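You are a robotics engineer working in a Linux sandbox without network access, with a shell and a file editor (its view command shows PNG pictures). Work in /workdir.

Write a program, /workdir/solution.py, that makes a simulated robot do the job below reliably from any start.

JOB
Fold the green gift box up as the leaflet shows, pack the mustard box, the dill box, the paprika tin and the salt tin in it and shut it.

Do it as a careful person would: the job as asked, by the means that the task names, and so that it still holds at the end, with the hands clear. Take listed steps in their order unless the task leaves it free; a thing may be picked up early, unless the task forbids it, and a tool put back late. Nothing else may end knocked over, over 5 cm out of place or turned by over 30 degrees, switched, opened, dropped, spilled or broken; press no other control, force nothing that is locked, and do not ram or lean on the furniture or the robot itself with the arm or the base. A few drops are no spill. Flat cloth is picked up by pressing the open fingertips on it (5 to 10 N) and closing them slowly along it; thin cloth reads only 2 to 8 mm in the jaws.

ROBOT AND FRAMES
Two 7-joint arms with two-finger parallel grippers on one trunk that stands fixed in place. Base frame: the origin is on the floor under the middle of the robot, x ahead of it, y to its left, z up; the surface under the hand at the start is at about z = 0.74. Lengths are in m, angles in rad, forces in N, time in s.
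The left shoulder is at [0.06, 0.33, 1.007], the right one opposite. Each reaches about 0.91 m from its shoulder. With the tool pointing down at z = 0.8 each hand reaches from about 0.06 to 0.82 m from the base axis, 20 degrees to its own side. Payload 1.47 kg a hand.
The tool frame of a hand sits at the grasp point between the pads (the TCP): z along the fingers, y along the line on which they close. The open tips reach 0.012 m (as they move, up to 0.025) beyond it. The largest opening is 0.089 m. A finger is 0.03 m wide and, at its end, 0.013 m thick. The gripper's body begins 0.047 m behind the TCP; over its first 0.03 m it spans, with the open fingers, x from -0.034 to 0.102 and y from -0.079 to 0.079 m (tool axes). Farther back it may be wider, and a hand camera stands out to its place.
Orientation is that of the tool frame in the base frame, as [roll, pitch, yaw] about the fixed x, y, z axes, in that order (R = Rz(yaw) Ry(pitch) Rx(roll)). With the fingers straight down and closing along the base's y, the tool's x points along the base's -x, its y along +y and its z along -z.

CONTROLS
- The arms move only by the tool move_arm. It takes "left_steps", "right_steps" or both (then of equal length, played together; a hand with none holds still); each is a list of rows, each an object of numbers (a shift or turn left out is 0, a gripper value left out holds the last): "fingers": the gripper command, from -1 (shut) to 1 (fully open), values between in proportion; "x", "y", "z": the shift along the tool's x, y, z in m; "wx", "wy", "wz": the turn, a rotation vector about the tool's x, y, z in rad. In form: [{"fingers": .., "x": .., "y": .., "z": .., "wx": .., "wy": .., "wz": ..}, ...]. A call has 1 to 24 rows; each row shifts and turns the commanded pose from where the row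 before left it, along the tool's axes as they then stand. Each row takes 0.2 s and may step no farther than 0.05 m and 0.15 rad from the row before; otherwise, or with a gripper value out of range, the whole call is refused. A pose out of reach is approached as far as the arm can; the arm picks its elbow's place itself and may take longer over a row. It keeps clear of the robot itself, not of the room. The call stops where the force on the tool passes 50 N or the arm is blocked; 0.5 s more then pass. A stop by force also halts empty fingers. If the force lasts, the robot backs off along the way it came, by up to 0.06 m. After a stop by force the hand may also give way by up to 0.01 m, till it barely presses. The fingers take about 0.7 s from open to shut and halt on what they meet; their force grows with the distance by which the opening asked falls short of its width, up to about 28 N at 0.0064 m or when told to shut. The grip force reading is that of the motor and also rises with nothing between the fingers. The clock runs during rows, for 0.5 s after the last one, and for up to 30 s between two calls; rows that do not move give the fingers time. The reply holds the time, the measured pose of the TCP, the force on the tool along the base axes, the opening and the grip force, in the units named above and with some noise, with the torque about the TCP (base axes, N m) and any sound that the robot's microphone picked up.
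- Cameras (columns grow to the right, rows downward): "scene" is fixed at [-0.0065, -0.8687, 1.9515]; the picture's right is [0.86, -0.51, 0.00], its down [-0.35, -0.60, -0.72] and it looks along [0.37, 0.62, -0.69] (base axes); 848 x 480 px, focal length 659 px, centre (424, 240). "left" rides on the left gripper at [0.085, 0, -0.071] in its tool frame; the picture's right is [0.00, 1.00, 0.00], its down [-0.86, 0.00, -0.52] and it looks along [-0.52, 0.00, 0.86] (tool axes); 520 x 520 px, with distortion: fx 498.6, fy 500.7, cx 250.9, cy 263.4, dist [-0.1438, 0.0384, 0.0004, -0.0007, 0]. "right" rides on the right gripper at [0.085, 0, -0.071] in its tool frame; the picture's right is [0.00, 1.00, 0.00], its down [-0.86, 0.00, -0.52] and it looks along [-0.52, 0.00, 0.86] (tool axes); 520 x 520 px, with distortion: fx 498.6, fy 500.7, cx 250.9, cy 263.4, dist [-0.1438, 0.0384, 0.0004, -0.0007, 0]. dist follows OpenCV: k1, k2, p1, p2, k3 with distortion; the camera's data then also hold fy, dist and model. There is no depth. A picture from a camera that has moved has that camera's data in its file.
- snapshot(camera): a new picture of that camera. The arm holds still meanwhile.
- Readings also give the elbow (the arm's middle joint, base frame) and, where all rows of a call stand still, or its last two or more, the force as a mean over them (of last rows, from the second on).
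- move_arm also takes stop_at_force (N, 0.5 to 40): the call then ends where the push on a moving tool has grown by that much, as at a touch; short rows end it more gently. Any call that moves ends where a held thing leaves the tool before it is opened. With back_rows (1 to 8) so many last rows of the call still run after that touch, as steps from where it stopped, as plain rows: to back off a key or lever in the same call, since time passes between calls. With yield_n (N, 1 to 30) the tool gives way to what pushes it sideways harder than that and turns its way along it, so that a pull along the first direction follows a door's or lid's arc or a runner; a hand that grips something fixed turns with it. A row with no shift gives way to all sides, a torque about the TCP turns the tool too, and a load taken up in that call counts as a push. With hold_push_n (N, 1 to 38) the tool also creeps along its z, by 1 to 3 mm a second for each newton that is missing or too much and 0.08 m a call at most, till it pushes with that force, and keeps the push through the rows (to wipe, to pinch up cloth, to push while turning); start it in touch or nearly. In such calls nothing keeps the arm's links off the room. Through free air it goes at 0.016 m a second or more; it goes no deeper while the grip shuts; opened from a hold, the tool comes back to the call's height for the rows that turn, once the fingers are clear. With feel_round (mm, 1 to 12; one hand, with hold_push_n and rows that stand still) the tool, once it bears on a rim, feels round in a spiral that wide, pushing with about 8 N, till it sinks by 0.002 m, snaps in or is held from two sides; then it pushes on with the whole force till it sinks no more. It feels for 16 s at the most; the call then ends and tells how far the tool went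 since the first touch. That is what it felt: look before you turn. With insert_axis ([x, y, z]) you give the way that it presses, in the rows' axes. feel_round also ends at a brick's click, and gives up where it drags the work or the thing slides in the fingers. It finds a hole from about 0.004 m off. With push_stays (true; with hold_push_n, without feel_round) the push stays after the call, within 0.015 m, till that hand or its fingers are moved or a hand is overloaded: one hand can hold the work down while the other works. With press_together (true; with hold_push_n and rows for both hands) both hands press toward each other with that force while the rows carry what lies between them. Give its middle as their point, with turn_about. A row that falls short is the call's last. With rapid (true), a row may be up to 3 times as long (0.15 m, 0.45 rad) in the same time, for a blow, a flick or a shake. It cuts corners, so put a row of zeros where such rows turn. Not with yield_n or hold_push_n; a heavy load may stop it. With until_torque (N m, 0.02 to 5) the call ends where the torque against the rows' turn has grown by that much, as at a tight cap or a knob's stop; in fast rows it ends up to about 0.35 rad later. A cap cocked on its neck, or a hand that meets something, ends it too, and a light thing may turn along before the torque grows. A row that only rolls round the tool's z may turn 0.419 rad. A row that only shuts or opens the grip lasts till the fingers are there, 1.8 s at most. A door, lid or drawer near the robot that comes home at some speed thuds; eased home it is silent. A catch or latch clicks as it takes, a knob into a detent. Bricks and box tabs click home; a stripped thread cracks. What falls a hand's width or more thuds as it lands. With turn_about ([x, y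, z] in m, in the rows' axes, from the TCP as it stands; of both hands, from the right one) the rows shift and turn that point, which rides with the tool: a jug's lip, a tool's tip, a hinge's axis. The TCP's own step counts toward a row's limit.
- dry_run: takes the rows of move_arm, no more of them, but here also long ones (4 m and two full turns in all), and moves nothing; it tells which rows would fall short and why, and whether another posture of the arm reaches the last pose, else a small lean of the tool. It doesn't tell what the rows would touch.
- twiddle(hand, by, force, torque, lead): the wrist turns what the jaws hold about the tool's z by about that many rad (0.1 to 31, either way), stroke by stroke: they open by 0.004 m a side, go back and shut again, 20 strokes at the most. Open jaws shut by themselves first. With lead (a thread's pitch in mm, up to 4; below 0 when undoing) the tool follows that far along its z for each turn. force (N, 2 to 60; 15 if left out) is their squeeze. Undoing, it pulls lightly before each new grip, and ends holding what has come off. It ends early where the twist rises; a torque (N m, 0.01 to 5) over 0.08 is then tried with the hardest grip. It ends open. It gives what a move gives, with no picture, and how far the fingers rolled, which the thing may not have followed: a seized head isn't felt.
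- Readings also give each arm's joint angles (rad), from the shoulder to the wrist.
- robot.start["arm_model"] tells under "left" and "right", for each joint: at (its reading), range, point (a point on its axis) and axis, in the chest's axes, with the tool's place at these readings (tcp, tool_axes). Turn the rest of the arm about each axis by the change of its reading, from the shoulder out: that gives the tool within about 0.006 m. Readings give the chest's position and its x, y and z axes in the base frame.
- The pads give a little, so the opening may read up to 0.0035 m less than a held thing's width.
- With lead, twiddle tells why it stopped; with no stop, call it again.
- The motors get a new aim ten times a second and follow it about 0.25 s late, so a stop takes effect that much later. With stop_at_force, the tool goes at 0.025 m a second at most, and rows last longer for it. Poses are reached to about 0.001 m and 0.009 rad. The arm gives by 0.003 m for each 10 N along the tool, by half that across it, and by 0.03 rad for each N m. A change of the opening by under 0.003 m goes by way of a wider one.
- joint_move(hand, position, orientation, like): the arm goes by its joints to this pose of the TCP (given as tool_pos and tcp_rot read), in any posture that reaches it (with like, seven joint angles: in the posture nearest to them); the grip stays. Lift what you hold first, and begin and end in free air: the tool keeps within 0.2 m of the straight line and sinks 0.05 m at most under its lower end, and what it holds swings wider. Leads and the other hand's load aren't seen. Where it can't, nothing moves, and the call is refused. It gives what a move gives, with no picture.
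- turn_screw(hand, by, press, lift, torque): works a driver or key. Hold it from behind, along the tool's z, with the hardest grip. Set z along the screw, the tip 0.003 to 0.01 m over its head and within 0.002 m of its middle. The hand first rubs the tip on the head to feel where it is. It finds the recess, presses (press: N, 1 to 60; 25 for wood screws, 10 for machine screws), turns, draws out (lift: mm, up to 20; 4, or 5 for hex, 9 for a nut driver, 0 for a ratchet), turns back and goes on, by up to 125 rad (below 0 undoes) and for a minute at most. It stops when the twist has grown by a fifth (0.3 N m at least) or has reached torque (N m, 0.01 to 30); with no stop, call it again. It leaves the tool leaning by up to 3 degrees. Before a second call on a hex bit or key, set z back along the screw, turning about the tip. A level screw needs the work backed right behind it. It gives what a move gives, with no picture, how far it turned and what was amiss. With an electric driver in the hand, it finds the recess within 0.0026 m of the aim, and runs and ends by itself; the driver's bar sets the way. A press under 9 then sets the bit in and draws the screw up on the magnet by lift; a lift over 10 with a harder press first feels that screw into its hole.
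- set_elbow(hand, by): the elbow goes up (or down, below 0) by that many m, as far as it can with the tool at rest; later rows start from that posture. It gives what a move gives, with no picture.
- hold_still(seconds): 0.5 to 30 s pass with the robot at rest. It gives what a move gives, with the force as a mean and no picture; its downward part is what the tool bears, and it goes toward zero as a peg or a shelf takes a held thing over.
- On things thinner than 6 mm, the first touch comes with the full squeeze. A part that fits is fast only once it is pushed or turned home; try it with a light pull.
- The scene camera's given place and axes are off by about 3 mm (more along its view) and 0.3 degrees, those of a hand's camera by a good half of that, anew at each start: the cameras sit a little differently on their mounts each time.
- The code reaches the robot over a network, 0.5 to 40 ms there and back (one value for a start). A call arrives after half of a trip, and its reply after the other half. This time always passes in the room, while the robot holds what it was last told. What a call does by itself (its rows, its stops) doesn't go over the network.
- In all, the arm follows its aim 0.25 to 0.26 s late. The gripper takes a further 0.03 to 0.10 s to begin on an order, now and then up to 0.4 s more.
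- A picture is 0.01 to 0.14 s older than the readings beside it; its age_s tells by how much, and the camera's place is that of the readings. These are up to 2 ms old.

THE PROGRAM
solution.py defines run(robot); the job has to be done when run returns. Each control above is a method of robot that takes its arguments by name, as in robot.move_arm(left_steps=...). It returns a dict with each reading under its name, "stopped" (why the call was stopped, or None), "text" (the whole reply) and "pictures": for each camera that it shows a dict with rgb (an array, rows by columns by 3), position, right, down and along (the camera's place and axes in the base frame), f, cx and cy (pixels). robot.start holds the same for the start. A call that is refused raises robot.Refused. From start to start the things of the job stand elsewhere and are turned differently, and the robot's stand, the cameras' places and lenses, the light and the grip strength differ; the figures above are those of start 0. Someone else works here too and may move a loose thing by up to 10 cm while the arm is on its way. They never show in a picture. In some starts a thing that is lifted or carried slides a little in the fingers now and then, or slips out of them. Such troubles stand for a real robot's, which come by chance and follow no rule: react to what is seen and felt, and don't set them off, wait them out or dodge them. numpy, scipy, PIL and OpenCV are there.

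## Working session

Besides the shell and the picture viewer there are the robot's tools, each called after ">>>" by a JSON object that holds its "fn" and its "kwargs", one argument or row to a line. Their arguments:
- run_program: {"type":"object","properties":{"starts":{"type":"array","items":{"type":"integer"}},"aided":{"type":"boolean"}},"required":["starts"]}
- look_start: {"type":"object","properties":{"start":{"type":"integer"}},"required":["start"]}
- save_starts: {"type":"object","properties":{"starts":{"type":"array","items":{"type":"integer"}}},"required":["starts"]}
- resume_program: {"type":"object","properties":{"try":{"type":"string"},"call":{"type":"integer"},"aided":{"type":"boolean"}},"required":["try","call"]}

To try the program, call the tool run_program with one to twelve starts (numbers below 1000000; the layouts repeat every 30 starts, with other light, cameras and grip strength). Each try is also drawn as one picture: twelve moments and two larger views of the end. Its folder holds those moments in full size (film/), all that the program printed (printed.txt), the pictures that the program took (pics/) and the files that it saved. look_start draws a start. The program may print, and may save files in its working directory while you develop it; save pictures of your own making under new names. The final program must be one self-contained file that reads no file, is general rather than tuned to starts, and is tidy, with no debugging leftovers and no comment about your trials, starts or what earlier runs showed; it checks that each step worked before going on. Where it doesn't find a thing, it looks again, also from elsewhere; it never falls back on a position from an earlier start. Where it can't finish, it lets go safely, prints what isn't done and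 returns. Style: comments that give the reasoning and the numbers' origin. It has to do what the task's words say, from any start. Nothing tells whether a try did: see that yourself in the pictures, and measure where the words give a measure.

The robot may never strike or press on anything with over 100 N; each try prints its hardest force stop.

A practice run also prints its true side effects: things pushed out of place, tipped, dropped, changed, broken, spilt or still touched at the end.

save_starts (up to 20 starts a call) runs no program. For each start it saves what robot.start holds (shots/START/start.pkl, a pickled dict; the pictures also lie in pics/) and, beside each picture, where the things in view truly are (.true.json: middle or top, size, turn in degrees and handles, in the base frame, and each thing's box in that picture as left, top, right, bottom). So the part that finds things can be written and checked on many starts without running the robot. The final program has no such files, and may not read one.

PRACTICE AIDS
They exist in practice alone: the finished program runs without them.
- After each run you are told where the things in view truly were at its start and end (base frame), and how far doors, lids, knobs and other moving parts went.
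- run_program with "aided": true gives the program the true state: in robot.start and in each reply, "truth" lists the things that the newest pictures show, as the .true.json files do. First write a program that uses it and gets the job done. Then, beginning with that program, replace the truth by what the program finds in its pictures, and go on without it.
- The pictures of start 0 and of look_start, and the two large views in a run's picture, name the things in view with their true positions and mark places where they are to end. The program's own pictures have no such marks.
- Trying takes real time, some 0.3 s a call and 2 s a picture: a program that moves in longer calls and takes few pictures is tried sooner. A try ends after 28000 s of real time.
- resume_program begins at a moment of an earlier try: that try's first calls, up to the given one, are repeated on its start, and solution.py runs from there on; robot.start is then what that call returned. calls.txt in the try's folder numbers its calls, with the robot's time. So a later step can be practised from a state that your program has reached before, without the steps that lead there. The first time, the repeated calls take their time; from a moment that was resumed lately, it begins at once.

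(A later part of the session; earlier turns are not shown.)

```bash
cd /workdir; sed -n 1,430p src/e_steps.py
```

```text
# ---------------------------------------------------------------------------
# The steps of the job.
#
# A crease springs back by 20 degrees at least, and keeps about 0.59 of the
# angle at which it has been held for a few seconds. Whatever is to stay upright
# by itself is therefore bent to 150 degrees or more.
# ---------------------------------------------------------------------------

PAD = 7.5           # thickness of a fingertip
FACE = 15.0         # half the width of a finger
HAND_AT = {-1: "left", 1: "right"}


def on_arc(radius, angle, outside=0.0):
    """(away from the box, up) from a crease, for a point of its flap, `outside` mm off the middle layer."""
    return radius * cos(angle) + outside * sin(angle), CARD / 2 + radius * sin(angle) - outside * cos(angle)


def holder_pose(box, u, v, towards, lean, camera=1):
    """Shut fingers standing on the floor with their lowest edge at (u, v), the wrist leaning away."""
    towards = unit([*towards, 0])
    return box.pose((u, v, CARD), leaning(towards, lean), camera * towards, 0, (camera * FACE, 0))


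class Flap:
    """Poses of fingers that work on a flap of the floor from outside, with their flat side."""

    def __init__(self, box, outwards, length, opening=0, along=0.0, camera=1):
        self.box, self.outwards, self.length, self.opening, self.camera = box, outwards, length, opening, camera
        self.crease = outwards * [HALF_U, HALF_V, 0] + along * np.cross(UP, outwards)
        self.inwards = box.R @ -outwards

    def finger(self, out, w, lean=0):
        """The fingers' leading edge `out` mm from the crease and w mm above the table."""
        return self.box.pose(self.crease + out * self.outwards + w * UP, leaning(self.outwards, lean),
                             -self.camera * self.outwards, self.opening, (self.camera * FACE, 0))

    def beside(self, w):
        return self.finger(self.length + 8, w)

    def on(self, radius, angle, lean=0):
        return self.finger(*on_arc(radius, angle, CARD / 2), lean)


class Step:
    """A step of the job, done chiefly by the hand on one side of the box (1: right, -1: left)."""

    yaws = (-90, -105, -75, -120, -60)      # headings of the box to choose from; at -90 its front faces the robot
    margin = 15                             # mm between card and tray
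    least = {}                              # the angles that these creases have at least once the step is done
    disturbed = ()                          # other creases that it may change
    tilt, seen_from = 0, None               # how they are looked at

    def __init__(self, scene, side):
        self.scene, self.arms, self.side = scene, scene.arms, side

    @property
    def hand(self):
        return HAND_AT[self.side]

    @property
    def box(self):
        return self.scene.box

    def paths(self, box):
        """(hand, poses): the farthest poses of each stretch of the work, by which a place for it is chosen."""
        raise NotImplementedError

    def act(self):
        raise NotImplementedError

    def done(self):
        self.scene.survey(self.hand, [*self.least, *self.disturbed], self.tilt, self.seen_from)
        return all(self.box.folds.get(crease, 0) >= angle for crease, angle in self.least.items())

    def suits(self, box, strain, spare):
        """Whether the step can be done with the box there, with that many mm to spare."""
        return (box.x - self.scene.edge >= 60 + spare and self.scene.tray_gap(box) >= self.margin + spare
                and all(self.scene.effort(hand, poses) <= strain for hand, poses in self.paths(box)))

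    def expect(self, folds):
        self.scene.box = self.box.folded(folds)

    def pinch(self, hand):
        """Shuts the fingers on a single layer of card, which reads 3 mm."""
        if not 1.5 < self.arms.grip(hand, 0) < 8:
            raise Failed(f"the {hand} hand has missed the card")

    def floor_holder(self, box):
        """The other hand, standing on the half of the floor that is farther from this side."""
        return holder_pose(box, -50 * self.side, -12, (-self.side, -1), 20, -1)

    def hold_down(self, pose, force):
        hand = OTHER[self.hand]
        if hand not in self.arms.holding:
            self.scene.let_go()
            self.scene.reach(hand, shifted(pose, 2 * UP))
            self.arms.hold_down(hand, force)

    def press_down_to(self, goal, newtons):
        """The arm gives by up to 1 mm a newton: aims lower till the hand is at the goal's height."""
        arms, hand = self.arms, self.hand
        for _ in range(12):
            short = arms.pose(hand).p[2] - goal.p[2]
            if short < 2:
                break
            spare = newtons - arms.force(hand)[2]
            arms.move(hand, [shifted(arms.aim[hand], -UP * np.clip(0.5 * spare, 0, min(short, 4)))] * 3)
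        arms.wait(6)

    def find_edge(self, flap, newtons, twist=0):
        """Sets the fingertips on the table beside the flap's 3 mm edge and pushes on that edge."""
        arms, hand = self.arms, self.hand
        above, below = (swung(flap.beside(w), np.zeros(3), UP, twist) for w in (5, -6))
        arms.move(hand, [above], 15)
        if not arms.touch(hand, below):     # the flap juts out over the table's edge
            arms.move(hand, [shifted(arms.aim[hand], UP * (TABLE + 0.5 - arms.tip(hand)[2]))])
        arms.push(hand, [arms.aim[hand]] * 7, 3 * flap.inwards, in_touch=False)
        arms.push(hand, [arms.aim[hand]] * 5, newtons * flap.inwards)

    def get_under(self, flap, newtons):
        """Gets the open fingers under a flap that lies flat on the table.

        Friction lifts its edge, but a fingertip never gets lower on that edge than where it began.
        So one finger lifts the edge while the other stays low and then takes it over."""
        arms, hand, twist = self.arms, self.hand, 5
        self.find_edge(flap, newtons, twist)
        corner, tip = flap.opening / 2 + PAD, tip_length(flap.opening)
        first, second = vec(FACE, corner, tip), vec(FACE, -corner, tip - 13)
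        tilt = math.degrees(math.asin(13 / (2 * corner)))

        def push(path):
            arms.push(hand, path, newtons * flap.inwards)

        # The edge draws back by about 1.5 mm as it rises.
        push([shifted(swung(arms.aim[hand], first, -flap.inwards, tilt * share), share * (16 * UP + 1.5 * flap.inwards))
              for share in np.linspace(0, 1, 7)[1:]])
        level = swung(arms.aim[hand], first, UP, -twist)
        twisted = swung(level, second, UP, -twist)
        push([level, twisted, twisted] + [swung(twisted, second, flap.inwards, tilt * k / 3) for k in range(1, 4)])
        level = swung(arms.aim[hand], second, UP, twist)
        push([shifted(swung(level, second, np.cross(flap.inwards, UP), lean), lift * UP)
              for lift, lean in ((0, 0), (5, 8), (9, 16), (12, 24), (15, 32), (18, 40))])
        arms.move(hand, [flap.finger(flap.length - 18, 28, 48), flap.finger(flap.length - 30, 31, 55)], 6)


class RaiseFront(Step):
    """Done wherever the blank lies, for only a raised wall gives a good hold to slide it by."""

    name = "raise the front wall"
    least = {"front": 83}       # leaning out farther, it would hold its ears in the way of the side walls
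    disturbed = (("front ear", -1), ("front ear", 1))
    sway = 70       # the robot places the elbows itself, up to this far from where they are planned

    def suits(self, box, strain, spare):
        return True

    def plan(self, room, sway):
        """The working hand's side, its flap while it lifts the wall and while it creases it, and the pose
        of the hand that holds the floor down behind the wall; or None.

        While the wall is lifted the hands are in line, or the blank would turn. Wall and ears swing
        past the holder with `room` mm to spare."""
        box, scene = self.box, self.scene
        swept = [block for angle in range(80, 161, 10) for block in card_blocks(box.folded({"front": angle}), ("front", *self.disturbed))]

        def rated(hand, poses):
            """The effort that the poses take, and the room."""
            chain, effort = self.arms.chains[hand], scene.effort(hand, poses)
            if effort > DOABLE:
                return math.inf, None
            return effort, np.vstack([chain.balls(q, 0, sway) for q in chain.follow(poses)])

        @functools.cache
        def working(hand, lift_u, crease_u, camera):
            lift, crease = (Flap(box, -V, WALL, 0, u, camera) for u in (lift_u, crease_u))
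            return lift, crease, *rated(hand, [lift.beside(60), lift.beside(0), lift.on(46, 100), crease.finger(-62, 28)])

        @functools.cache
        def holding(hand, lean, u, azimuth, camera):
            pose = holder_pose(box, u, 35, (cos(azimuth), sin(azimuth)), lean, camera)
            if gap_to_blocks(hand_balls(pose), swept) < room:
                return pose, math.inf, None
            return pose, *rated(hand, [backed(pose, 50), pose])

        azimuths = (-30, -15, *range(0, 181, 30), 195, 210)
        stands = itertools.product((25, 32, 40, 50), (-75, -60, -40, 40, 60, 75), azimuths, (1, -1))
        works = itertools.product(OTHER, (-45, -25, 25, 45), (-40, 40), (-1, 1))    # clear of the thumb notch
        best, least = None, math.inf
        for stand, (hand, lift_u, crease_u, camera) in itertools.product(stands, works):
            lean, u = stand[:2]
            if abs(u - lift_u) > 50:
                continue
            lift, crease, effort, worker = working(hand, lift_u, crease_u, camera)
            cost = effort + lean / 25 + abs(u - lift_u) / 100 + abs(u - crease_u) / 200
            if cost < least:
                pose, effort, holder = holding(OTHER[hand], *stand)
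                uncrossed = SIDE_OF[hand] * (crease.finger(0, 0).p - backed(pose, 250).p)[1] > -40
                if cost + effort < least and uncrossed and gap_between(worker, holder) > 10:
                    best, least = (-SIDE_OF[hand], lift, crease, pose), cost + effort
        return best

    def drag_nearer(self):
        """Presses the open fingers on the blank and drags it towards where the farther shoulder is nearest.
        It follows the fingertips by about half of their way."""
        scene, arms, box = self.scene, self.arms, self.box
        places = (box.at(box.x + x, box.y + y, box.yaw) for x, y in itertools.product(range(-90, 91, 10), repeat=2))
        places = sorted(places, key=lambda place: max(np.linalg.norm(place.origin - chain.shoulder) for chain in arms.chains.values()))
        goal = next((place for place in places if place.x > scene.edge + 70 and scene.tray_gap(place) > 15), box)
        way = goal.origin - box.origin
        poses = [box.pose((0, 20, CARD + 2), -UP, x, 70) for x in (U, V, -U, -V)]
        effort, hand, pose = min(((scene.effort(hand, [pose, shifted(pose, way)]), hand, pose) for hand in OTHER for pose in poses),
                                 key=lambda choice: choice[0])
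        if effort < math.inf and way.any():
            scene.reach(hand, pose)
            arms.push(hand, [arms.aim[hand]] * 6, -12 * UP)
            arms.push(hand, [shifted(arms.aim[hand], way * k / 12) for k in range(1, 13)], -12 * UP)
            scene.box = goal
            scene.withdraw(hand)
            scene.survey(hand)

    def planned(self):
        """Drags the blank till there is a plan. Each drag that was in vain lets the margins shrink;
        an ear that brushes the holder only bends and turns the blank a little."""
        margins = [(6, self.sway), (6, 70), (1, 65), (-3, 60)]
        for drags in range(5):
            for room, sway in dict.fromkeys(margins[:drags + 2]):
                if plan := self.plan(room, sway):
                    return plan
            self.drag_nearer()
        raise Failed("the hands cannot both get at the blank")

    def lift_edge(self, flap, angles, newtons):
        """Takes the edge along its arc by friction, pushing it towards the crease all the while."""
        arms, hand = self.arms, self.hand

        def spoke(a):
            return flap.length * (UP * sin(a) - flap.inwards * cos(a))

        for a0, a1 in zip(angles, angles[1:]):
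            path = [shifted(arms.aim[hand], spoke(a) - spoke(a0)) for a in np.linspace(a0, a1, 5)[1:]]
            arms.push(hand, path, -newtons * unit(spoke((a0 + a1) / 2)))
            if arms.force(hand) @ flap.inwards > -0.3 * newtons:
                raise Failed("the front wall's edge has slipped off the fingers")

    def act(self):
        self.scene.let_go()
        self.side, flap, crease, holder = self.planned()
        self.sway += 15     # a further try leaves the arms more room
        arms, hand, angle = self.arms, self.hand, self.box.folds.get("front", 0)
        # The table's friction (0.45) alone would barely bear the push on the edge, so the holder pulls against it.
        self.hold_down(holder, -30 * UP - 6 * flap.inwards)
        self.scene.reach(hand, flap.beside(12))
        if angle < 6:
            # The first stroke leaves the edge 8 mm up, so that the second can begin from below it.
            self.find_edge(flap, 13)
            self.lift_edge(flap, (0, 12, 28), 13)
            arms.move(hand, [flap.finger(WALL + 3, 24)], 10)
        if angle < 30:
            arms.move(hand, [flap.finger(WALL + 4, 2.5)], 10)
            arms.push(hand, [arms.aim[hand]] * 5, 3 * flap.inwards, in_touch=False)
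            arms.push(hand, [arms.aim[hand]] * 3, 9 * flap.inwards)
            self.lift_edge(flap, max(angle, 8) + vec(6, 22, 38), 9)
        arms.move(hand, [flap.finger(25, 36), flap.finger(0, 44), flap.on(46, 100), crease.on(48, 120), crease.on(50, 135)], 8)
        # Beyond 135 degrees the ears bear on the side flaps and have to bend: the tips press on the top edge.
        arms.move(hand, [crease.finger(-52, 38), crease.finger(-62, 28)], 6)
        self.press_down_to(crease.finger(-62, 33), 22)
        arms.move(hand, [crease.finger(-62, 50), crease.finger(-56, 70), crease.finger(-30, 110)], 12)
        self.expect({"front": 87, **dict.fromkeys(self.disturbed, -16)})
        self.scene.busy.discard(hand)
        self.scene.let_go()


class LiftBack(Step):
    """Back wall, lid and tuck flap come up in one piece, as their creases are still stiff."""

    name = "lift the back wall"
    yaws = (0, 15, -15, 30, -30)    # the hand leans far out over the tuck flap, which it can only do at its own side
    least = {"back": 25}

    def flap(self, box):
        return Flap(box, V, TUCK_V - HALF_V, 46)

    def holder(self, box):
        return holder_pose(box, 0, -5, (0, -1), 25)

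    def paths(self, box):
        flap = self.flap(box)
        return [("right", [self.holder(box)]),
                ("left", [flap.beside(0), flap.on(195, 8, 55), flap.on(195, 95, 55), flap.on(260, 38, 55)])]

    def suits(self, box, strain, spare):
        return self.flap(box).beside(0).p[0] > self.scene.edge + 35 and super().suits(box, strain, spare)    # both tips on the table

    def act(self):
        arms, flap = self.arms, self.flap(self.box)
        self.hold_down(self.holder(self.box), -22 * UP)
        self.scene.reach("left", flap.beside(12))
        self.get_under(flap, 5)
        arms.move("left", [flap.on(195, a, 55) for a in range(15, 96, 10)], 25)
        arms.move("left", [flap.on(200, a, 55) for a in (80, 65, 50, 38)] + [flap.on(260, 38, 55)], 35)
        self.expect({"back": 40})
        self.scene.busy.discard("left")
        self.scene.let_go()


class CreaseBack(Step):
    """The hand takes the lid and folds the back wall far forward with it. The lid is kept upright
    meanwhile, so it leans back afterwards and leaves the box open."""

    name = "crease the back wall"
    yaws = LiftBack.yaws
    drift = 26              # the box is drawn forward this far, or wall and lid would lock against each other
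    margin = 15 + drift
    least = {"back": 80}
    disturbed = ("lid", ("back ear", -1), ("back ear", 1))
    tilt = 30

    def grip(self, box, wall, lid, ahead=0, opening=0):
        """The fingers over the tuck flap and on to the lid, for these slopes of back wall and lid."""
        out, w = on_arc(WALL, wall)
        along = vec(0, cos(lid), sin(lid))
        # The gripper's body begins 47 mm behind the TCP; it stays 4 mm off the tuck's edge.
        point = vec(0, HALF_V + out - ahead, w) + along * (LID + TUCK - 43)
        return Pose(box.to_base(point), box.R @ axes(-along, U), opening)

    def paths(self, box):
        return [("left", [backed(self.grip(box, 40, 40), 70), self.grip(box, 125, 130, 24), self.grip(box, 158, 90, 26)])]

    def act(self):
        arms, box, wall = self.arms, self.box, self.box.folds["back"]
        lid = wall + box.folds.get("lid", 0)

        def walk(*way):
            arms.move("left", [self.grip(box, *place) for place in way], 15, holding=True)

        self.scene.reach("left", self.grip(box, wall, lid, opening=70), 70)
        self.pinch("left")
        walk(*np.linspace((wall, lid), (90, 90), 5)[1:])
        walk((102, 108, 12), (115, 122, 20), (125, 130, 24), (129, 122, 26))
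        # From 135 degrees on the ears have to bend. The lid must be upright by then, or the push would drive the box away.
        walk((129, 105, 26), (130, 90, 26), (144, 90, 26), (158, 90, 26))
        self.scene.box = box.at(*box.to_base(-self.drift * V)[:2], box.yaw)
        self.press_down_to(shifted(self.grip(box, 159, 90, 26), -4 * UP), 32)
        walk(*((wall, lid, self.drift) for wall, lid in ((148, 95), (135, 95), (120, 90), (105, 82), (94, 72))))
        arms.grip("left", 89)
        self.scene.withdraw("left")
        self.scene.box = box.at(*box.to_base(-14 * V)[:2], box.yaw)
        self.expect({"back": 92, "lid": -32, ("back ear", -1): -42, ("back ear", 1): -42})

    def done(self):
        # The ears show best how far the wall has been bent: 161 degrees leave them at -42, and 144 at -5.
        return super().done() and self.box.folds["back ear", -1] + self.box.folds["back ear", 1] < -40


class FoldEars(Step):
    """The hand comes from the side. One finger sweeps the ear in and on towards its wall, while the
    other backs that wall from outside."""

    def __init__(self, scene, side):
        super().__init__(scene, side)
        self.name = f"fold in the {self.hand} ears"
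        self.least = {("front ear", side): 55, ("back ear", side): 55}
        # From above, an ear that is still out would be edge-on, or hidden by the lid's wing.
        self.tilt, self.seen_from = 30, side * U

    def pose(self, box, end, u, inside, opening=38):
        """Astride the plane of the front (end -1) or back wall (end 1), the inner pad `inside` mm within it."""
        v = end * (HALF_V - inside + opening / 2)
        return box.pose((self.side * u, v, 22), leaning(self.side * U, 62), UP, opening)

    def start(self, box, end):
        """Behind the ear, whose tip stands up to 50 mm out from the wall; the finger is 13 mm thick."""
        return self.pose(box, end, 120, -72)

    def paths(self, box):
        poses = [pose for end in (-1, 1) for pose in (backed(self.start(box, end), 45), self.pose(box, end, 70, 28))]
        return [(OTHER[self.hand], [self.floor_holder(box)]), (self.hand, poses)]

    def act(self):
        arms, hand = self.arms, self.hand
        self.hold_down(self.floor_holder(self.box), -22 * UP)
        for end, wall in ((-1, "front"), (1, "back")):
            def way(*places):
                return [self.pose(self.box, end, *place) for place in places]

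            if self.box.folds.get((wall + " ear", self.side), 0) >= 55:
                continue
            start = self.start(self.box, end)
            if hand in self.scene.busy:
                arms.move(hand, [backed(start, 45), start], 30)
            else:
                self.scene.reach(hand, start, 45)
            arms.move(hand, way((121, -54), (124, -42), (132, -28), (138, -12), (138, 10), (128, 24), (112, 30),
                                (95, 30), (70, 28), (70, 23, 29), (70, 17.5, 19)), 8)
            arms.wait(2.5)
            arms.move(hand, way((112, 17.5, 19)), 12)
            self.expect({(wall + " ear", self.side): 87})
            # That has dragged the wall outwards, where the ear's corner would block the side wall: it is nudged back.
            arms.move(hand, way((115, -25, 19), (85, -25, 19), (85, -12, 19)), 15)
            arms.move(hand, way((85, -6, 19)) * 3, 3)
            arms.move(hand, way((85, -20, 19)) + [backed(self.pose(self.box, end, 124, -20, 19), 45)], 20)
        self.scene.busy.discard(hand)


class LiftSide(Step):
    def __init__(self, scene, side):
        super().__init__(scene, side)
        self.name = f"lift the {self.hand} side wall"
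        self.least = {("outer", side): 30}

    def flap(self, box):
        return Flap(box, self.side * U, FLAP_U + 3 - HALF_U, 46)      # its tabs stand out by 3 mm

    def paths(self, box):
        flap = self.flap(box)
        return [(OTHER[self.hand], [self.floor_holder(box)]),
                (self.hand, [flap.beside(0), flap.on(100, 15, 55), flap.on(100, 94, 55), flap.on(160, 38, 55)])]

    def act(self):
        arms, hand, flap = self.arms, self.hand, self.flap(self.box)
        self.hold_down(self.floor_holder(self.box), -22 * UP)
        self.scene.reach(hand, flap.beside(12))
        self.get_under(flap, 5)
        arms.move(hand, [flap.on(100, a, 55) for a in (25, 38, 50, 62, 74, 85, 94)], 12)
        arms.move(hand, [flap.on(100, a, 55) for a in (75, 55, 38)] + [flap.on(160, 38, 55)], 25)
        self.expect({("outer", self.side): 50})
        self.scene.busy.discard(hand)
```

```bash
cd /workdir; sed -n 431,860p src/e_steps.py
```

```text
class RollSide(Step):
    """One finger pushes the flap over the ears and down inside, while the other backs the outer
    wall; then they pinch the two walls together and the tabs click into the floor."""

    def __init__(self, scene, side):
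        super().__init__(scene, side)
        self.name = f"roll the {self.hand} side wall over the ears"
        self.outer, self.strip, self.inner = ((name, side) for name in ("outer", "strip", "inner"))
        self.least, self.disturbed = {self.outer: 80}, (self.inner,)
        self.clicked = False

    def pose(self, box, u, w, lean=20, opening=56):
        """Astride the side wall, with the edge of the inner pad at (u, w); v keeps the camera off the lid."""
        across = self.side * U * cos(lean) - UP * sin(lean)
        return box.pose(vec(self.side * u, -22, w) + across * opening / 2, leaning(self.side * U, lean), V, opening)

    def paths(self, box):
        poses = [backed(self.pose(box, 222, 55), 60), self.pose(box, 48, 58, 17, 59), self.pose(box, 90, 27, -2, 11),
                 self.pose(box, 93, 110, 0, 0)]
        return [(OTHER[self.hand], [self.floor_holder(box)]), (self.hand, poses)]

    def follow(self, places, speed):
        poses = [self.pose(self.box, *place) for place in places]
        # The fingers answer a row sooner than the arm does.
        openings = [None] + [pose.opening for pose in poses]
        self.arms.move(self.hand, [pose._replace(opening=opening) for pose, opening in zip(poses + poses[-1:], openings)], speed)

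    def roll(self):
        hand, box = self.hand, self.box
        if box.folds.get(self.inner, 0) < 40:
            self.scene.reach(hand, self.pose(box, 222, 55), 60)
            self.follow([(160, 85), (108, 88), (72, 92)], 10)
            self.follow([(54, 80), (48, 65, 20, 62)], 10)
        else:       # it has been rolled before and has sprung back, curled
            self.scene.reach(hand, self.pose(box, 110, 100, 45, 89), 60)
            self.follow([(60, 103, 45, 89), (45, 85, 30, 75), (48, 65, 20, 62)], 10)
        # The inner pad follows the inner wall's arc, as a finger that slid along it would curl.
        self.follow([(48, 58, 17, 59), (49, 51, 14, 55), (52, 43, 10, 51)], 15)
        self.follow([(57, 35, 7, 46), (63, 29, 3, 40)], 15)
        self.arms.wait(4)       # the wall's top takes a set here; its spring helps the tabs into their slots
        self.follow([(70, 24, 0, 33), (76, 22, -1, 27), (82, 24, -1, 21)], 15)

    def act(self):
        arms, hand, clicks = self.arms, self.hand, self.arms.clicks
        self.hold_down(self.floor_holder(self.box), -22 * UP)
        self.roll()
        self.expect({self.outer: 90, self.strip: 81, self.inner: 98})
        for _ in range(3):
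            if arms.clicks == clicks:
                # The tabs are over their slots only while the three layers (10 mm) lie close together.
                # The pinch is then eased, so that the pads can slide down and drag the inner wall along.
                self.follow([(86, 28, 0, 16), (89, 32, 0, 12)], 15)
                arms.grip(hand, 0)
                arms.grip(hand, 8)
                arms.touch(hand, shifted(arms.aim[hand], -15 * UP), 24)
                arms.grip(hand, 16)
        arms.grip(hand, 50)
        self.scene.withdraw(hand, 70)
        if arms.clicks == clicks:       # tabs that are only just in their slots go home with a push on the wall's top
            self.scene.reach(hand, self.pose(self.box, 94, 70, 0, 0), 30)
            arms.touch(hand, self.pose(self.box, 94, 57, 0, 0), 15)
            self.scene.withdraw(hand)
        self.clicked |= arms.clicks > clicks

    def done(self):
        standing = super().done()
        if standing:
            self.expect({"front": 89, "back": 91, self.inner: 98})      # the ears now hold those walls upright
        elif self.box.folds.get(self.inner, 0) > 40:
            self.expect({self.strip: 50, self.inner: 65})       # green on green, so only its curl is seen, not how much
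        else:
            self.expect({self.strip: 0})
        return standing and self.clicked


class Pack(Step):
    """The lid's wings will reach down along both sides, so the spices go in the middle: the two
    boxes side by side, and a tin on each."""

    # (lean, way of the camera in the box). With the camera towards the lid, the hand has to lean away from it.
    HOLDS = ((18, 1), (0, -1), (-12, -1), (28, 1))

    def __init__(self, scene, spice, side):
        super().__init__(scene, 1)
        self.name, self.spice_name = f"pack the {spice}", spice
        self.slot = vec(33 * side, 2, CARD + SPICE_HEIGHT * (2 if self.spice.round else 1))     # of its top
        self.in_box = False
        self.corrections = 0        # how often it was to be set right within the box

    @property
    def spice(self):
        return self.scene.looks[self.spice_name]

    @property
    def top(self):
        return TABLE + self.slot[2] if self.in_box else SPICE_TOP

    def grip(self, top, heading, lean, opening, tilt=0, depth=13):
        """The fingers astride the spice with the camera towards the heading, their lowest corner that deep below
        its top. They lean about the line on which they close, so the pads lie flat all the same; a tilt about
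        the heading tilts the spice too."""
        x = vec(cos(heading), sin(heading), 0)
        R = axes(leaning(-x, lean), x)
        tip = top + UP * (FACE * abs(sin(lean)) - depth)
        pose = Pose(tip - R[:, 2] * tip_length(min(opening, self.spice.width)), R, opening)
        return swung(pose, R.T @ (top - UP * SPICE_HEIGHT / 2 - pose.p), x, tilt)

    def carry(self, box, lean, camera):
        """The poses beside the box, above the slot and in it. The spice comes in over the right wall, past the
        lid's wing, with its foot just 15 mm above the walls, so that it would not fall far."""
        # Down at the floor, the outer finger's knuckle clears the side wall only if the hand tilts inwards.
        tilt = 0 if self.spice.round else -12 * camera * np.sign(self.slot[0])
        pose = self.grip(box.to_base(self.slot), box.yaw + 90 * camera, lean, self.spice.width, tilt)
        # The full squeeze comes 6.4 mm short of the width. Fingers told to shut would flick a spice that slips out.
        pose = pose._replace(opening=self.spice.width - 9)
        above = shifted(pose, UP * (97 - self.slot[2]))
        return shifted(above, box.R @ U * (200 - self.slot[0])), above, pose

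    def paths(self, box):
        return [("right", [*self.carry(box, *self.HOLDS[0]), self.grip(box.to_base((-60, 0, 100)), box.yaw + 90, 18, 46)])]

    def gap(self, balls):
        """How far the balls keep from the tray's rim, the other spices and the box's walls."""
        scene = self.scene
        spices = [Block(vec(x, y, TABLE), turn(UP, yaw), vec(*SPICES[name].outline.max(0), SPICE_TOP - TABLE))
                  for name, (x, y, yaw) in scene.spices.items() if name != self.spice_name]
        return min(gap_between(balls, scene.rim()), gap_to_blocks(balls, spices + card_blocks(self.box, list(PANELS)[1:])))

    def plan(self, place, opening, depth=13):
        """The easiest way to a spice at that place by which it could be put down: (pose, lean, camera) or None."""
        chain, blocks = self.arms.chains["right"], card_blocks(self.box, list(PANELS)[1:]) + self.scene.obstacles()[:1]
        # Balls for the open tips, and for the room through which they shut: a rim there would be taken along.
        across = ((opening / 2 + 6, 6, 6), (min(opening, self.spice.width) / 2 + 4, 0, 9))
        tips = np.array([(x, s * y, tip_length(opening) - back, r) for y, back, r in across for x in (-9, 9) for s in (-1, 1)])
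        headings = place[2] + np.arange(0, 360, 18 if self.spice.round or depth == 0 else 180)
        ways = []
        for lean, camera in self.HOLDS:
            effort = self.scene.effort("right", self.carry(self.box, lean, camera))
            for heading, tilt in itertools.product(headings, (0, -12, 12, -24, 24) if self.in_box else (0,)):
                pose = self.grip(vec(*place[:2], self.top), heading, lean, opening, tilt, depth - abs(tilt) / 4)
                gap = min(self.gap(np.c_[tips[:, :3] @ pose.R.T + pose.p, tips[:, 3]]), gap_to_blocks(hand_balls(pose), blocks))
                q = chain.solve(pose) if gap > -3 and effort < math.inf else None
                if q is not None:
                    cost = effort + chain.strain(q) + 0.1 * max(0, 6 - gap) + 0.01 * abs(lean) + 0.03 * abs(tilt)
                    ways.append((cost, pose, lean, camera))
        return min(ways, key=lambda way: way[0])[1:] if ways else None

    def drag_free(self, place):
        """Drags the spice, with the fingertips pressed lightly on its top, to the nearest place where it can be taken."""
        scene, arms, way = self.scene, self.arms, self.plan(place, 12, 0)
        along = vec(cos(place[2]), sin(place[2]), 0) * (self.spice.outline[:, 0].max() - self.spice.width / 2)

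        def free(shift):
            body = np.array([(*(place + shift + s * along)[:2], TABLE + 8, self.spice.width / 2) for s in (-1, 1)])
            return self.gap(body) > 3 and self.plan(place + shift, self.spice.width + 30)

        shifts = (distance * vec(cos(angle), sin(angle), 0) for distance in (18, 30, 42, 60, 80) for angle in range(0, 360, 30))
        shift = next(filter(free, shifts), None)
        if way is None or shift is None or self.in_box:     # card holds it back more than the fingertips can pull
            raise Failed(f"the {self.spice_name} cannot be got at")
        scene.go("right", shifted(way[0], 60 * UP))
        scene.busy.add("right")
        arms.move("right", [shifted(way[0], 6 * UP)], 20)
        arms.push("right", [arms.aim["right"]] * 8, -3 * UP)
        arms.push("right", [shifted(arms.aim["right"], shift * k / 12) for k in range(1, 13)], -3 * UP)
        self.rise()

    def rise(self):
        self.arms.move("right", [shifted(self.arms.aim["right"], by * UP) for by in (20, 85)], 20)
        self.scene.busy.discard("right")

    def find(self):
        """A spice that has slipped out may have fallen the other way up."""
        scene, name, near = self.scene, self.spice_name, self.arms.tip("right")[:2]
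        try:
            scene.find_spices([name], near)
        except Failed:
            scene.looks[name] = SPICES[name] if self.spice.label is None else overturned(self.spice)
            scene.find_spices([name], near)

    def is_held(self):
        return abs(self.arms.opening("right") - self.spice.width) <= 4

    def take(self):
        """Ends with the spice in the fingers. Returns the lean and the way of the camera."""
        scene, arms, name = self.scene, self.arms, self.spice_name
        for _ in range(5):
            if name not in scene.spices:
                self.find()
            thought = scene.spices.pop(name)
            way = self.plan(thought, self.spice.width + (12 if self.in_box else 18))
            if way is None:
                self.drag_free(thought)
                continue
            pose, lean, camera = way
            scene.go("right", backed(pose, 65))
            # A last look from close by, as the spice may have been moved meanwhile.
            seen = search_spice(scene.picture("right"), self.spice, self.top, thought, 25)
            if seen is not None:
                angle = 0 if self.spice.round else wrap(2 * (seen[2] - thought[2])) / 2
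                if np.linalg.norm((seen - thought)[:2]) < 8 and abs(angle) < 8:
                    break
                scene.spices[name] = seen
        else:
            raise Failed(f"the {name} does not stay where it was seen")
        pose = swung(shifted(pose, (seen - thought) * [1, 1, 0]), vec(0, 0, tip_length(self.spice.width)), UP, angle)
        scene.busy.add("right")
        arms.move("right", [backed(pose, 30)], 25)
        if arms.touch("right", pose, 6):    # the fingers have met something on their way down
            arms.move("right", [backed(arms.aim["right"], 3)])
        arms.grip("right", self.spice.width - 9)
        if not self.is_held():
            raise Failed(f"the {name} is not in the fingers")
        return lean, camera

    def act(self):
        scene, arms = self.scene, self.arms
        if scene.busy:
            scene.let_go()
            scene.survey("right")
        self.corrections += self.in_box
        beside, above, pose = self.carry(self.box, *self.take())
        taken_at = arms.aim["right"]._replace(opening=pose.opening)
        lifted = shifted(taken_at, 75 * UP)
        try:
            arms.move("right", [lifted], 20, holding=True)
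            if not self.is_held():
                raise Failed(f"the {self.spice_name} has slipped out of the fingers")
            scene.go("right", beside, holding=True)
            arms.move("right", [above], 30, holding=True)
            if box_moved(scene.picture("right"), self.box):
                raise Failed("the box is no longer where it was")
        except Failed:
            if self.is_held():      # it goes back where it came from
                scene.go("right", lifted, holding=True)
                self.put_down(taken_at)
            raise
        self.put_down(pose)

    def put_down(self, pose):
        arms = self.arms
        arms.move("right", [shifted(pose, 12 * UP)], 20, holding=True)
        arms.touch("right", shifted(pose, -6 * UP))
        arms.grip("right", self.spice.width + 9)
        self.rise()

    def out_of_the_way(self, place):
        """The wings come down to 74 mm from the middle, and the tuck flap to 44 mm before it.
        A spice on the floor also has to keep to its own half."""
        outline = np.pad(self.spice.outline, ((0, 0), (0, 1))) @ turn(UP, place[2]).T + (*place[:2], TABLE)
        u, v, _ = self.box.from_base(outline).T
        return np.abs(u).max() < 72 and v.min() > -44 and (self.spice.round or (u * np.sign(self.slot[0])).min() > 2)

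    def done(self):
        """A spice that is in the box but will not be set right is left there; shutting the lid shows whether it may."""
        scene, picture = self.scene, self.scene.survey("right")
        seen = search_spice(picture, self.spice, TABLE + self.slot[2], self.box.origin, 90)
        self.in_box = seen is not None and all(np.abs(self.box.from_base(seen)[:2]) < (HALF_U, HALF_V))
        if self.in_box and self.corrections < 2 and not self.out_of_the_way(seen):
            scene.spices[self.spice_name] = seen
            return False
        return self.in_box


def on_lid(slope, along, inside=0.0, tuck=None):
    """A point `along` the lid from its hinge or, with the tuck flap's angle, along that from its crease."""
    point = vec(0, HALF_V, CARD / 2 + WALL)
    if tuck is not None:
        point, slope = on_lid(slope, LID), slope + tuck
    return point + along * vec(0, cos(slope), sin(slope)) + inside * vec(0, -sin(slope), cos(slope))


class BendLidFlaps(Step):
    """The box is too light to be worked against, so one hand always holds the lid while the other bends."""

    name = "bend the lid's wings and tuck flap"
    yaws = (-90, -97, -83)
    least = {("wing", -1): 80, ("wing", 1): 80, "tuck": 40}
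    disturbed = ("lid",)
    tilt = 30
    least_slope = 50        # the open lid rests at 49 to 58 degrees; the fingers open wide enough for the difference

    def at_wing(self, box, side, slope, past, inside, opening, height=66, tilt=15):
        """The hand comes from the side, astride the lid's plane, its tips `past` mm beyond the wing's
        crease; the inner pad is `inside` mm before that plane."""
        along = vec(0, cos(slope), sin(slope))
        point = on_lid(slope, height, inside - opening / 2) + side * U * (WING_U + past)
        return box.pose(point, -side * U * cos(tilt) - along * sin(tilt), -along, opening)

    def over_wing(self, box, slope):
        """The right hand's hold across the wing while that is still flat. It has to reach well on to the lid,
        or the box would swing about the crease; the palm (71 mm behind the tips) only allows that from above."""
        return self.at_wing(box, 1, slope, -27, 0, 0, 95, 25)

    def at_tuck(self, box, angle, off=0):
        """Shut fingers behind the tuck flap of the upright lid."""
        point = on_lid(90, 42, -CARD / 2 - off, angle) - 15 * U
        return box.pose(point, leaning(-V, 0.7 * max(0, angle - 70)), V, 0, (-FACE, 0))

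    def paths(self, box):
        right = [backed(self.over_wing(box, self.least_slope), 90), self.at_wing(box, 1, 90, -25, 28, 38),
                 self.at_wing(box, 1, 130, -25, 5, 7), backed(self.at_wing(box, 1, 103, -25, 62, 89), 110)]
        left = [backed(self.at_wing(box, -1, 90, 38, -22, 38), 40), self.at_wing(box, -1, 90, -25, 28, 38)]
        return [("right", right), ("left", left), ("left", [backed(self.at_tuck(box, 0, 12), 50), self.at_tuck(box, 110)])]

    def suits(self, box, strain, spare):
        # Afterwards the tuck flap overhangs the front wall, by which the box is slid; and it may drift by some mm.
        drifted = box.at(box.x + 10, box.y + 4, box.yaw)
        return super().suits(box, strain, spare) and ShutLid(self.scene, -1).suits(drifted, strain, spare)

    def fold_wing(self, side):
        """Ends with wing and lid pinched together, so that this hand now holds the lid."""
        hand = HAND_AT[side]
        way = [(40, -22, 38), (40, 8, 38), (30, 22, 38), (15, 29, 38), (0, 30, 38), (-25, 28, 38), (-25, 23, 29),
               (-25, 17.5, 19), (-25, 9.5, 11)]
        poses = [self.at_wing(self.box, side, 90, *place) for place in way]
        self.scene.reach(hand, poses[0], 40)
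        self.arms.move(hand, poses[1:], 8)
        self.arms.move(hand, [self.holding_lid(side, 90)] * 2)
        if not 4.5 < self.arms.opening(hand) < 10:      # two layers read 6 to 8 mm
            raise Failed(f"the {hand} wing has not been folded onto the lid")
        self.expect({("wing", side): 172})

    def holding_lid(self, side, slope):
        return self.at_wing(self.box, side, slope, -25, 5, 7)._replace(opening=0)

    def leave_lid(self, side, slope):
        """Only the inner finger opens, and far enough for the wing to spring back past it."""
        hand = HAND_AT[side]
        self.arms.move(hand, [self.at_wing(self.box, side, slope, -25, inside, opening)
                              for inside, opening in ((16, 20), (32, 42), (48, 66), (62, 89))], 20)
        self.expect({("wing", side): 104})
        self.scene.withdraw(hand, 110)

    def act(self):
        scene, arms, box = self.scene, self.arms, self.box
        wall = box.folds["back"]
        slope = max(wall + box.folds["lid"], self.least_slope)
        scene.reach("right", self.over_wing(box, slope)._replace(opening=60), 90)
        self.pinch("right")
        arms.move("right", [self.over_wing(box, a) for a in np.linspace(slope, 90, 5)], 15, holding=True)
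        self.expect({"lid": 90 - wall})
        self.fold_wing(-1)
        arms.grip("right", 38)
        scene.withdraw("right", 95)
        self.fold_wing(1)
        self.leave_lid(-1, 90)
        # The tuck flap is bent no further than needed: its spring against the front wall keeps the lid shut.
        scene.reach("left", self.at_tuck(box, 0, 12))
        arms.move("left", [self.at_tuck(box, a) for a in range(0, 111, 10)], 10)
        arms.wait(4)
        arms.move("left", [self.at_tuck(box, a) for a in (90, 70, 50, 35)], 20)
        self.expect({"tuck": 60})
        scene.withdraw("left", 90)
        scene.park("left")
        # A bow forward takes the backward set out of the lid's hinge.
        arms.move("right", [self.holding_lid(1, a) for a in range(90, 131, 10)], 15, holding=True)
        arms.wait(4)
        arms.move("right", [self.holding_lid(1, a) for a in (120, 110, 103)], 15, holding=True)
        self.expect({"lid": 97 - wall})
        self.leave_lid(1, 103)


class ShutLid(Step):
    """The front finger curls the tuck flap in behind the front wall while the back finger takes
    the lid down. The other hand stands behind the box, which would else slide away."""

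    name = "shut the lid"
    yaws = BendLidFlaps.yaws
    least = {"lid": 84, "tuck": 80, ("wing", -1): 80, ("wing", 1): 80}
    tilt = 30
    along = 0       # both hands work this far to the right of the middle, where that is easier to reach
    felt_shut = False

    def backstop(self, box, off=0):
        towards = U * cos(25) + V * sin(25)
        return box.pose((self.along, HALF_V + 2 + off, 40), leaning(towards, 45), np.cross(UP, towards), 0, (-FACE, 0))

    def astride(self, box, point, lean, opening, finger):
        """The fingers close along v and lean to the front; the edge of the front (-1) or back (1) pad is at the point."""
        across = V * cos(lean) + UP * sin(lean)
        return box.pose(point + self.along * U - finger * across * opening / 2, leaning(-V, lean), -U, opening)

    def on_tuck(self, box, slope, tuck, lean, off=0):
        """The front pad's edge on the tuck flap. From a slope of about 128 on, the back pad's edge bears on the lid."""
        span = 44
        along = span * sin(lean + 180 - slope) / sin(tuck) - CARD / 2 * sin(tuck / 2) / cos(tuck / 2)
        return self.astride(box, on_lid(slope, min(along, 34), -CARD / 2 - off, tuck), lean, span, -1)

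    def on_top(self, box, slope, lean=0, opening=89):
        return self.astride(box, on_lid(slope, 62, -CARD / 2), lean, opening, 1)

    def paths(self, box):
        poses = [backed(self.on_tuck(box, 97, 60, 0, 12), 50), self.on_tuck(box, 158, 113, 20), self.on_top(box, 180)]
        return [(OTHER[self.hand], [backed(self.backstop(box, 8), 50), self.backstop(box)]), (self.hand, poses)]

    def suits(self, box, strain, spare):
        for most, self.along in itertools.product(sorted({EASY, strain}), (0, 30, 55)):
            if super().suits(box, most, spare):
                return True
        return False

    def act(self):
        scene, arms, box, hand, other = self.scene, self.arms, self.box, self.hand, OTHER[self.hand]
        slope, tuck = box.folds["back"] + box.folds["lid"], box.folds["tuck"]
        scene.reach(other, self.backstop(box, 8))
        arms.move(other, [self.backstop(box)])
        if slope < 160:
            scene.reach(hand, self.on_tuck(box, slope, tuck, 0, 12))
            # The tuck flap's tip passes the front wall's top at a slope of 150, 16 mm inside it, and is 30 mm down at 169.
            way = ((100, 63, 0), (120, 78, 0), (128, 87, 2), (135, 97, 6), (141, 107, 10), (146, 116, 14), (150, 120, 17),
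                   (154, 118, 19), (158, 113, 20), (162, 108, 18), (166, 104, 13), (169, 101, 8))
            arms.move(hand, [self.on_tuck(box, max(a, slope + 3), b, lean) for a, b, lean in way], 7)
            arms.move(hand, [self.on_top(box, *place) for place in ((169, 8, 56), (170, 4, 72), (171,), (175,))], 8)
        else:       # the tuck flap is in already
            scene.reach(hand, self.on_top(box, 158))
        arms.touch(hand, self.on_top(box, 184), 10)
        # The last 10 degrees don't show in the box's outline, but they are felt: each is 1 mm at the fingertip.
        self.felt_shut = arms.tip(hand)[2] < TABLE + WALL + CARD + 1
        self.expect({"lid": 90, "tuck": 89, ("wing", -1): 103, ("wing", 1): 103})
        scene.withdraw(hand, 80)
        arms.move(other, [self.backstop(box, 8), backed(self.backstop(box, 8), 50)])
        scene.busy.discard(other)

    def done(self):
        return super().done() and self.felt_shut
```

```bash
cd /workdir; python - <<'EOF'
p='src/a_geometry.py'
s=open(p).read()
doc='''"""Folds the green gift box from its flat blank, packs the four spices in it and shuts it.

The order is the leaflet's: front and back wall up, ears in, side walls rolled over the ears till
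their tabs click, spices in, wings and tuck flap bent, lid shut. After each step the box is measured
in a new picture, and a step that has not worked is done again.
"""

'''
if not s.startswith('"""'):
    open(p,'w').write(doc+s)
EOF
cat src/[a-f]_*.py > solution.py; wc -l solution.py; python -m py_compile solution.py && echo compiles
python -m pyflakes solution.py 2>&1 | head
grep -n -i -E "truth|open\(|pickle|debug|TODO|print\(|imwrite|trial|earlier run|start [0-9]" solution.py
ls start0/pics
```

```text
2002 solution.py
compiles
python3.13: No module named pyflakes
1994:        print("The box is folded, packed and shut.")
1996:        print(f"Stopped, as {trouble}. Not done: {', '.join(step.name for step in steps)}.")
2002:        print(f"The hands are not quite out of the way, as {trouble}.")
000_left.json
000_left.png
000_right.json
000_right.png
000_scene.json
000_scene.png
```

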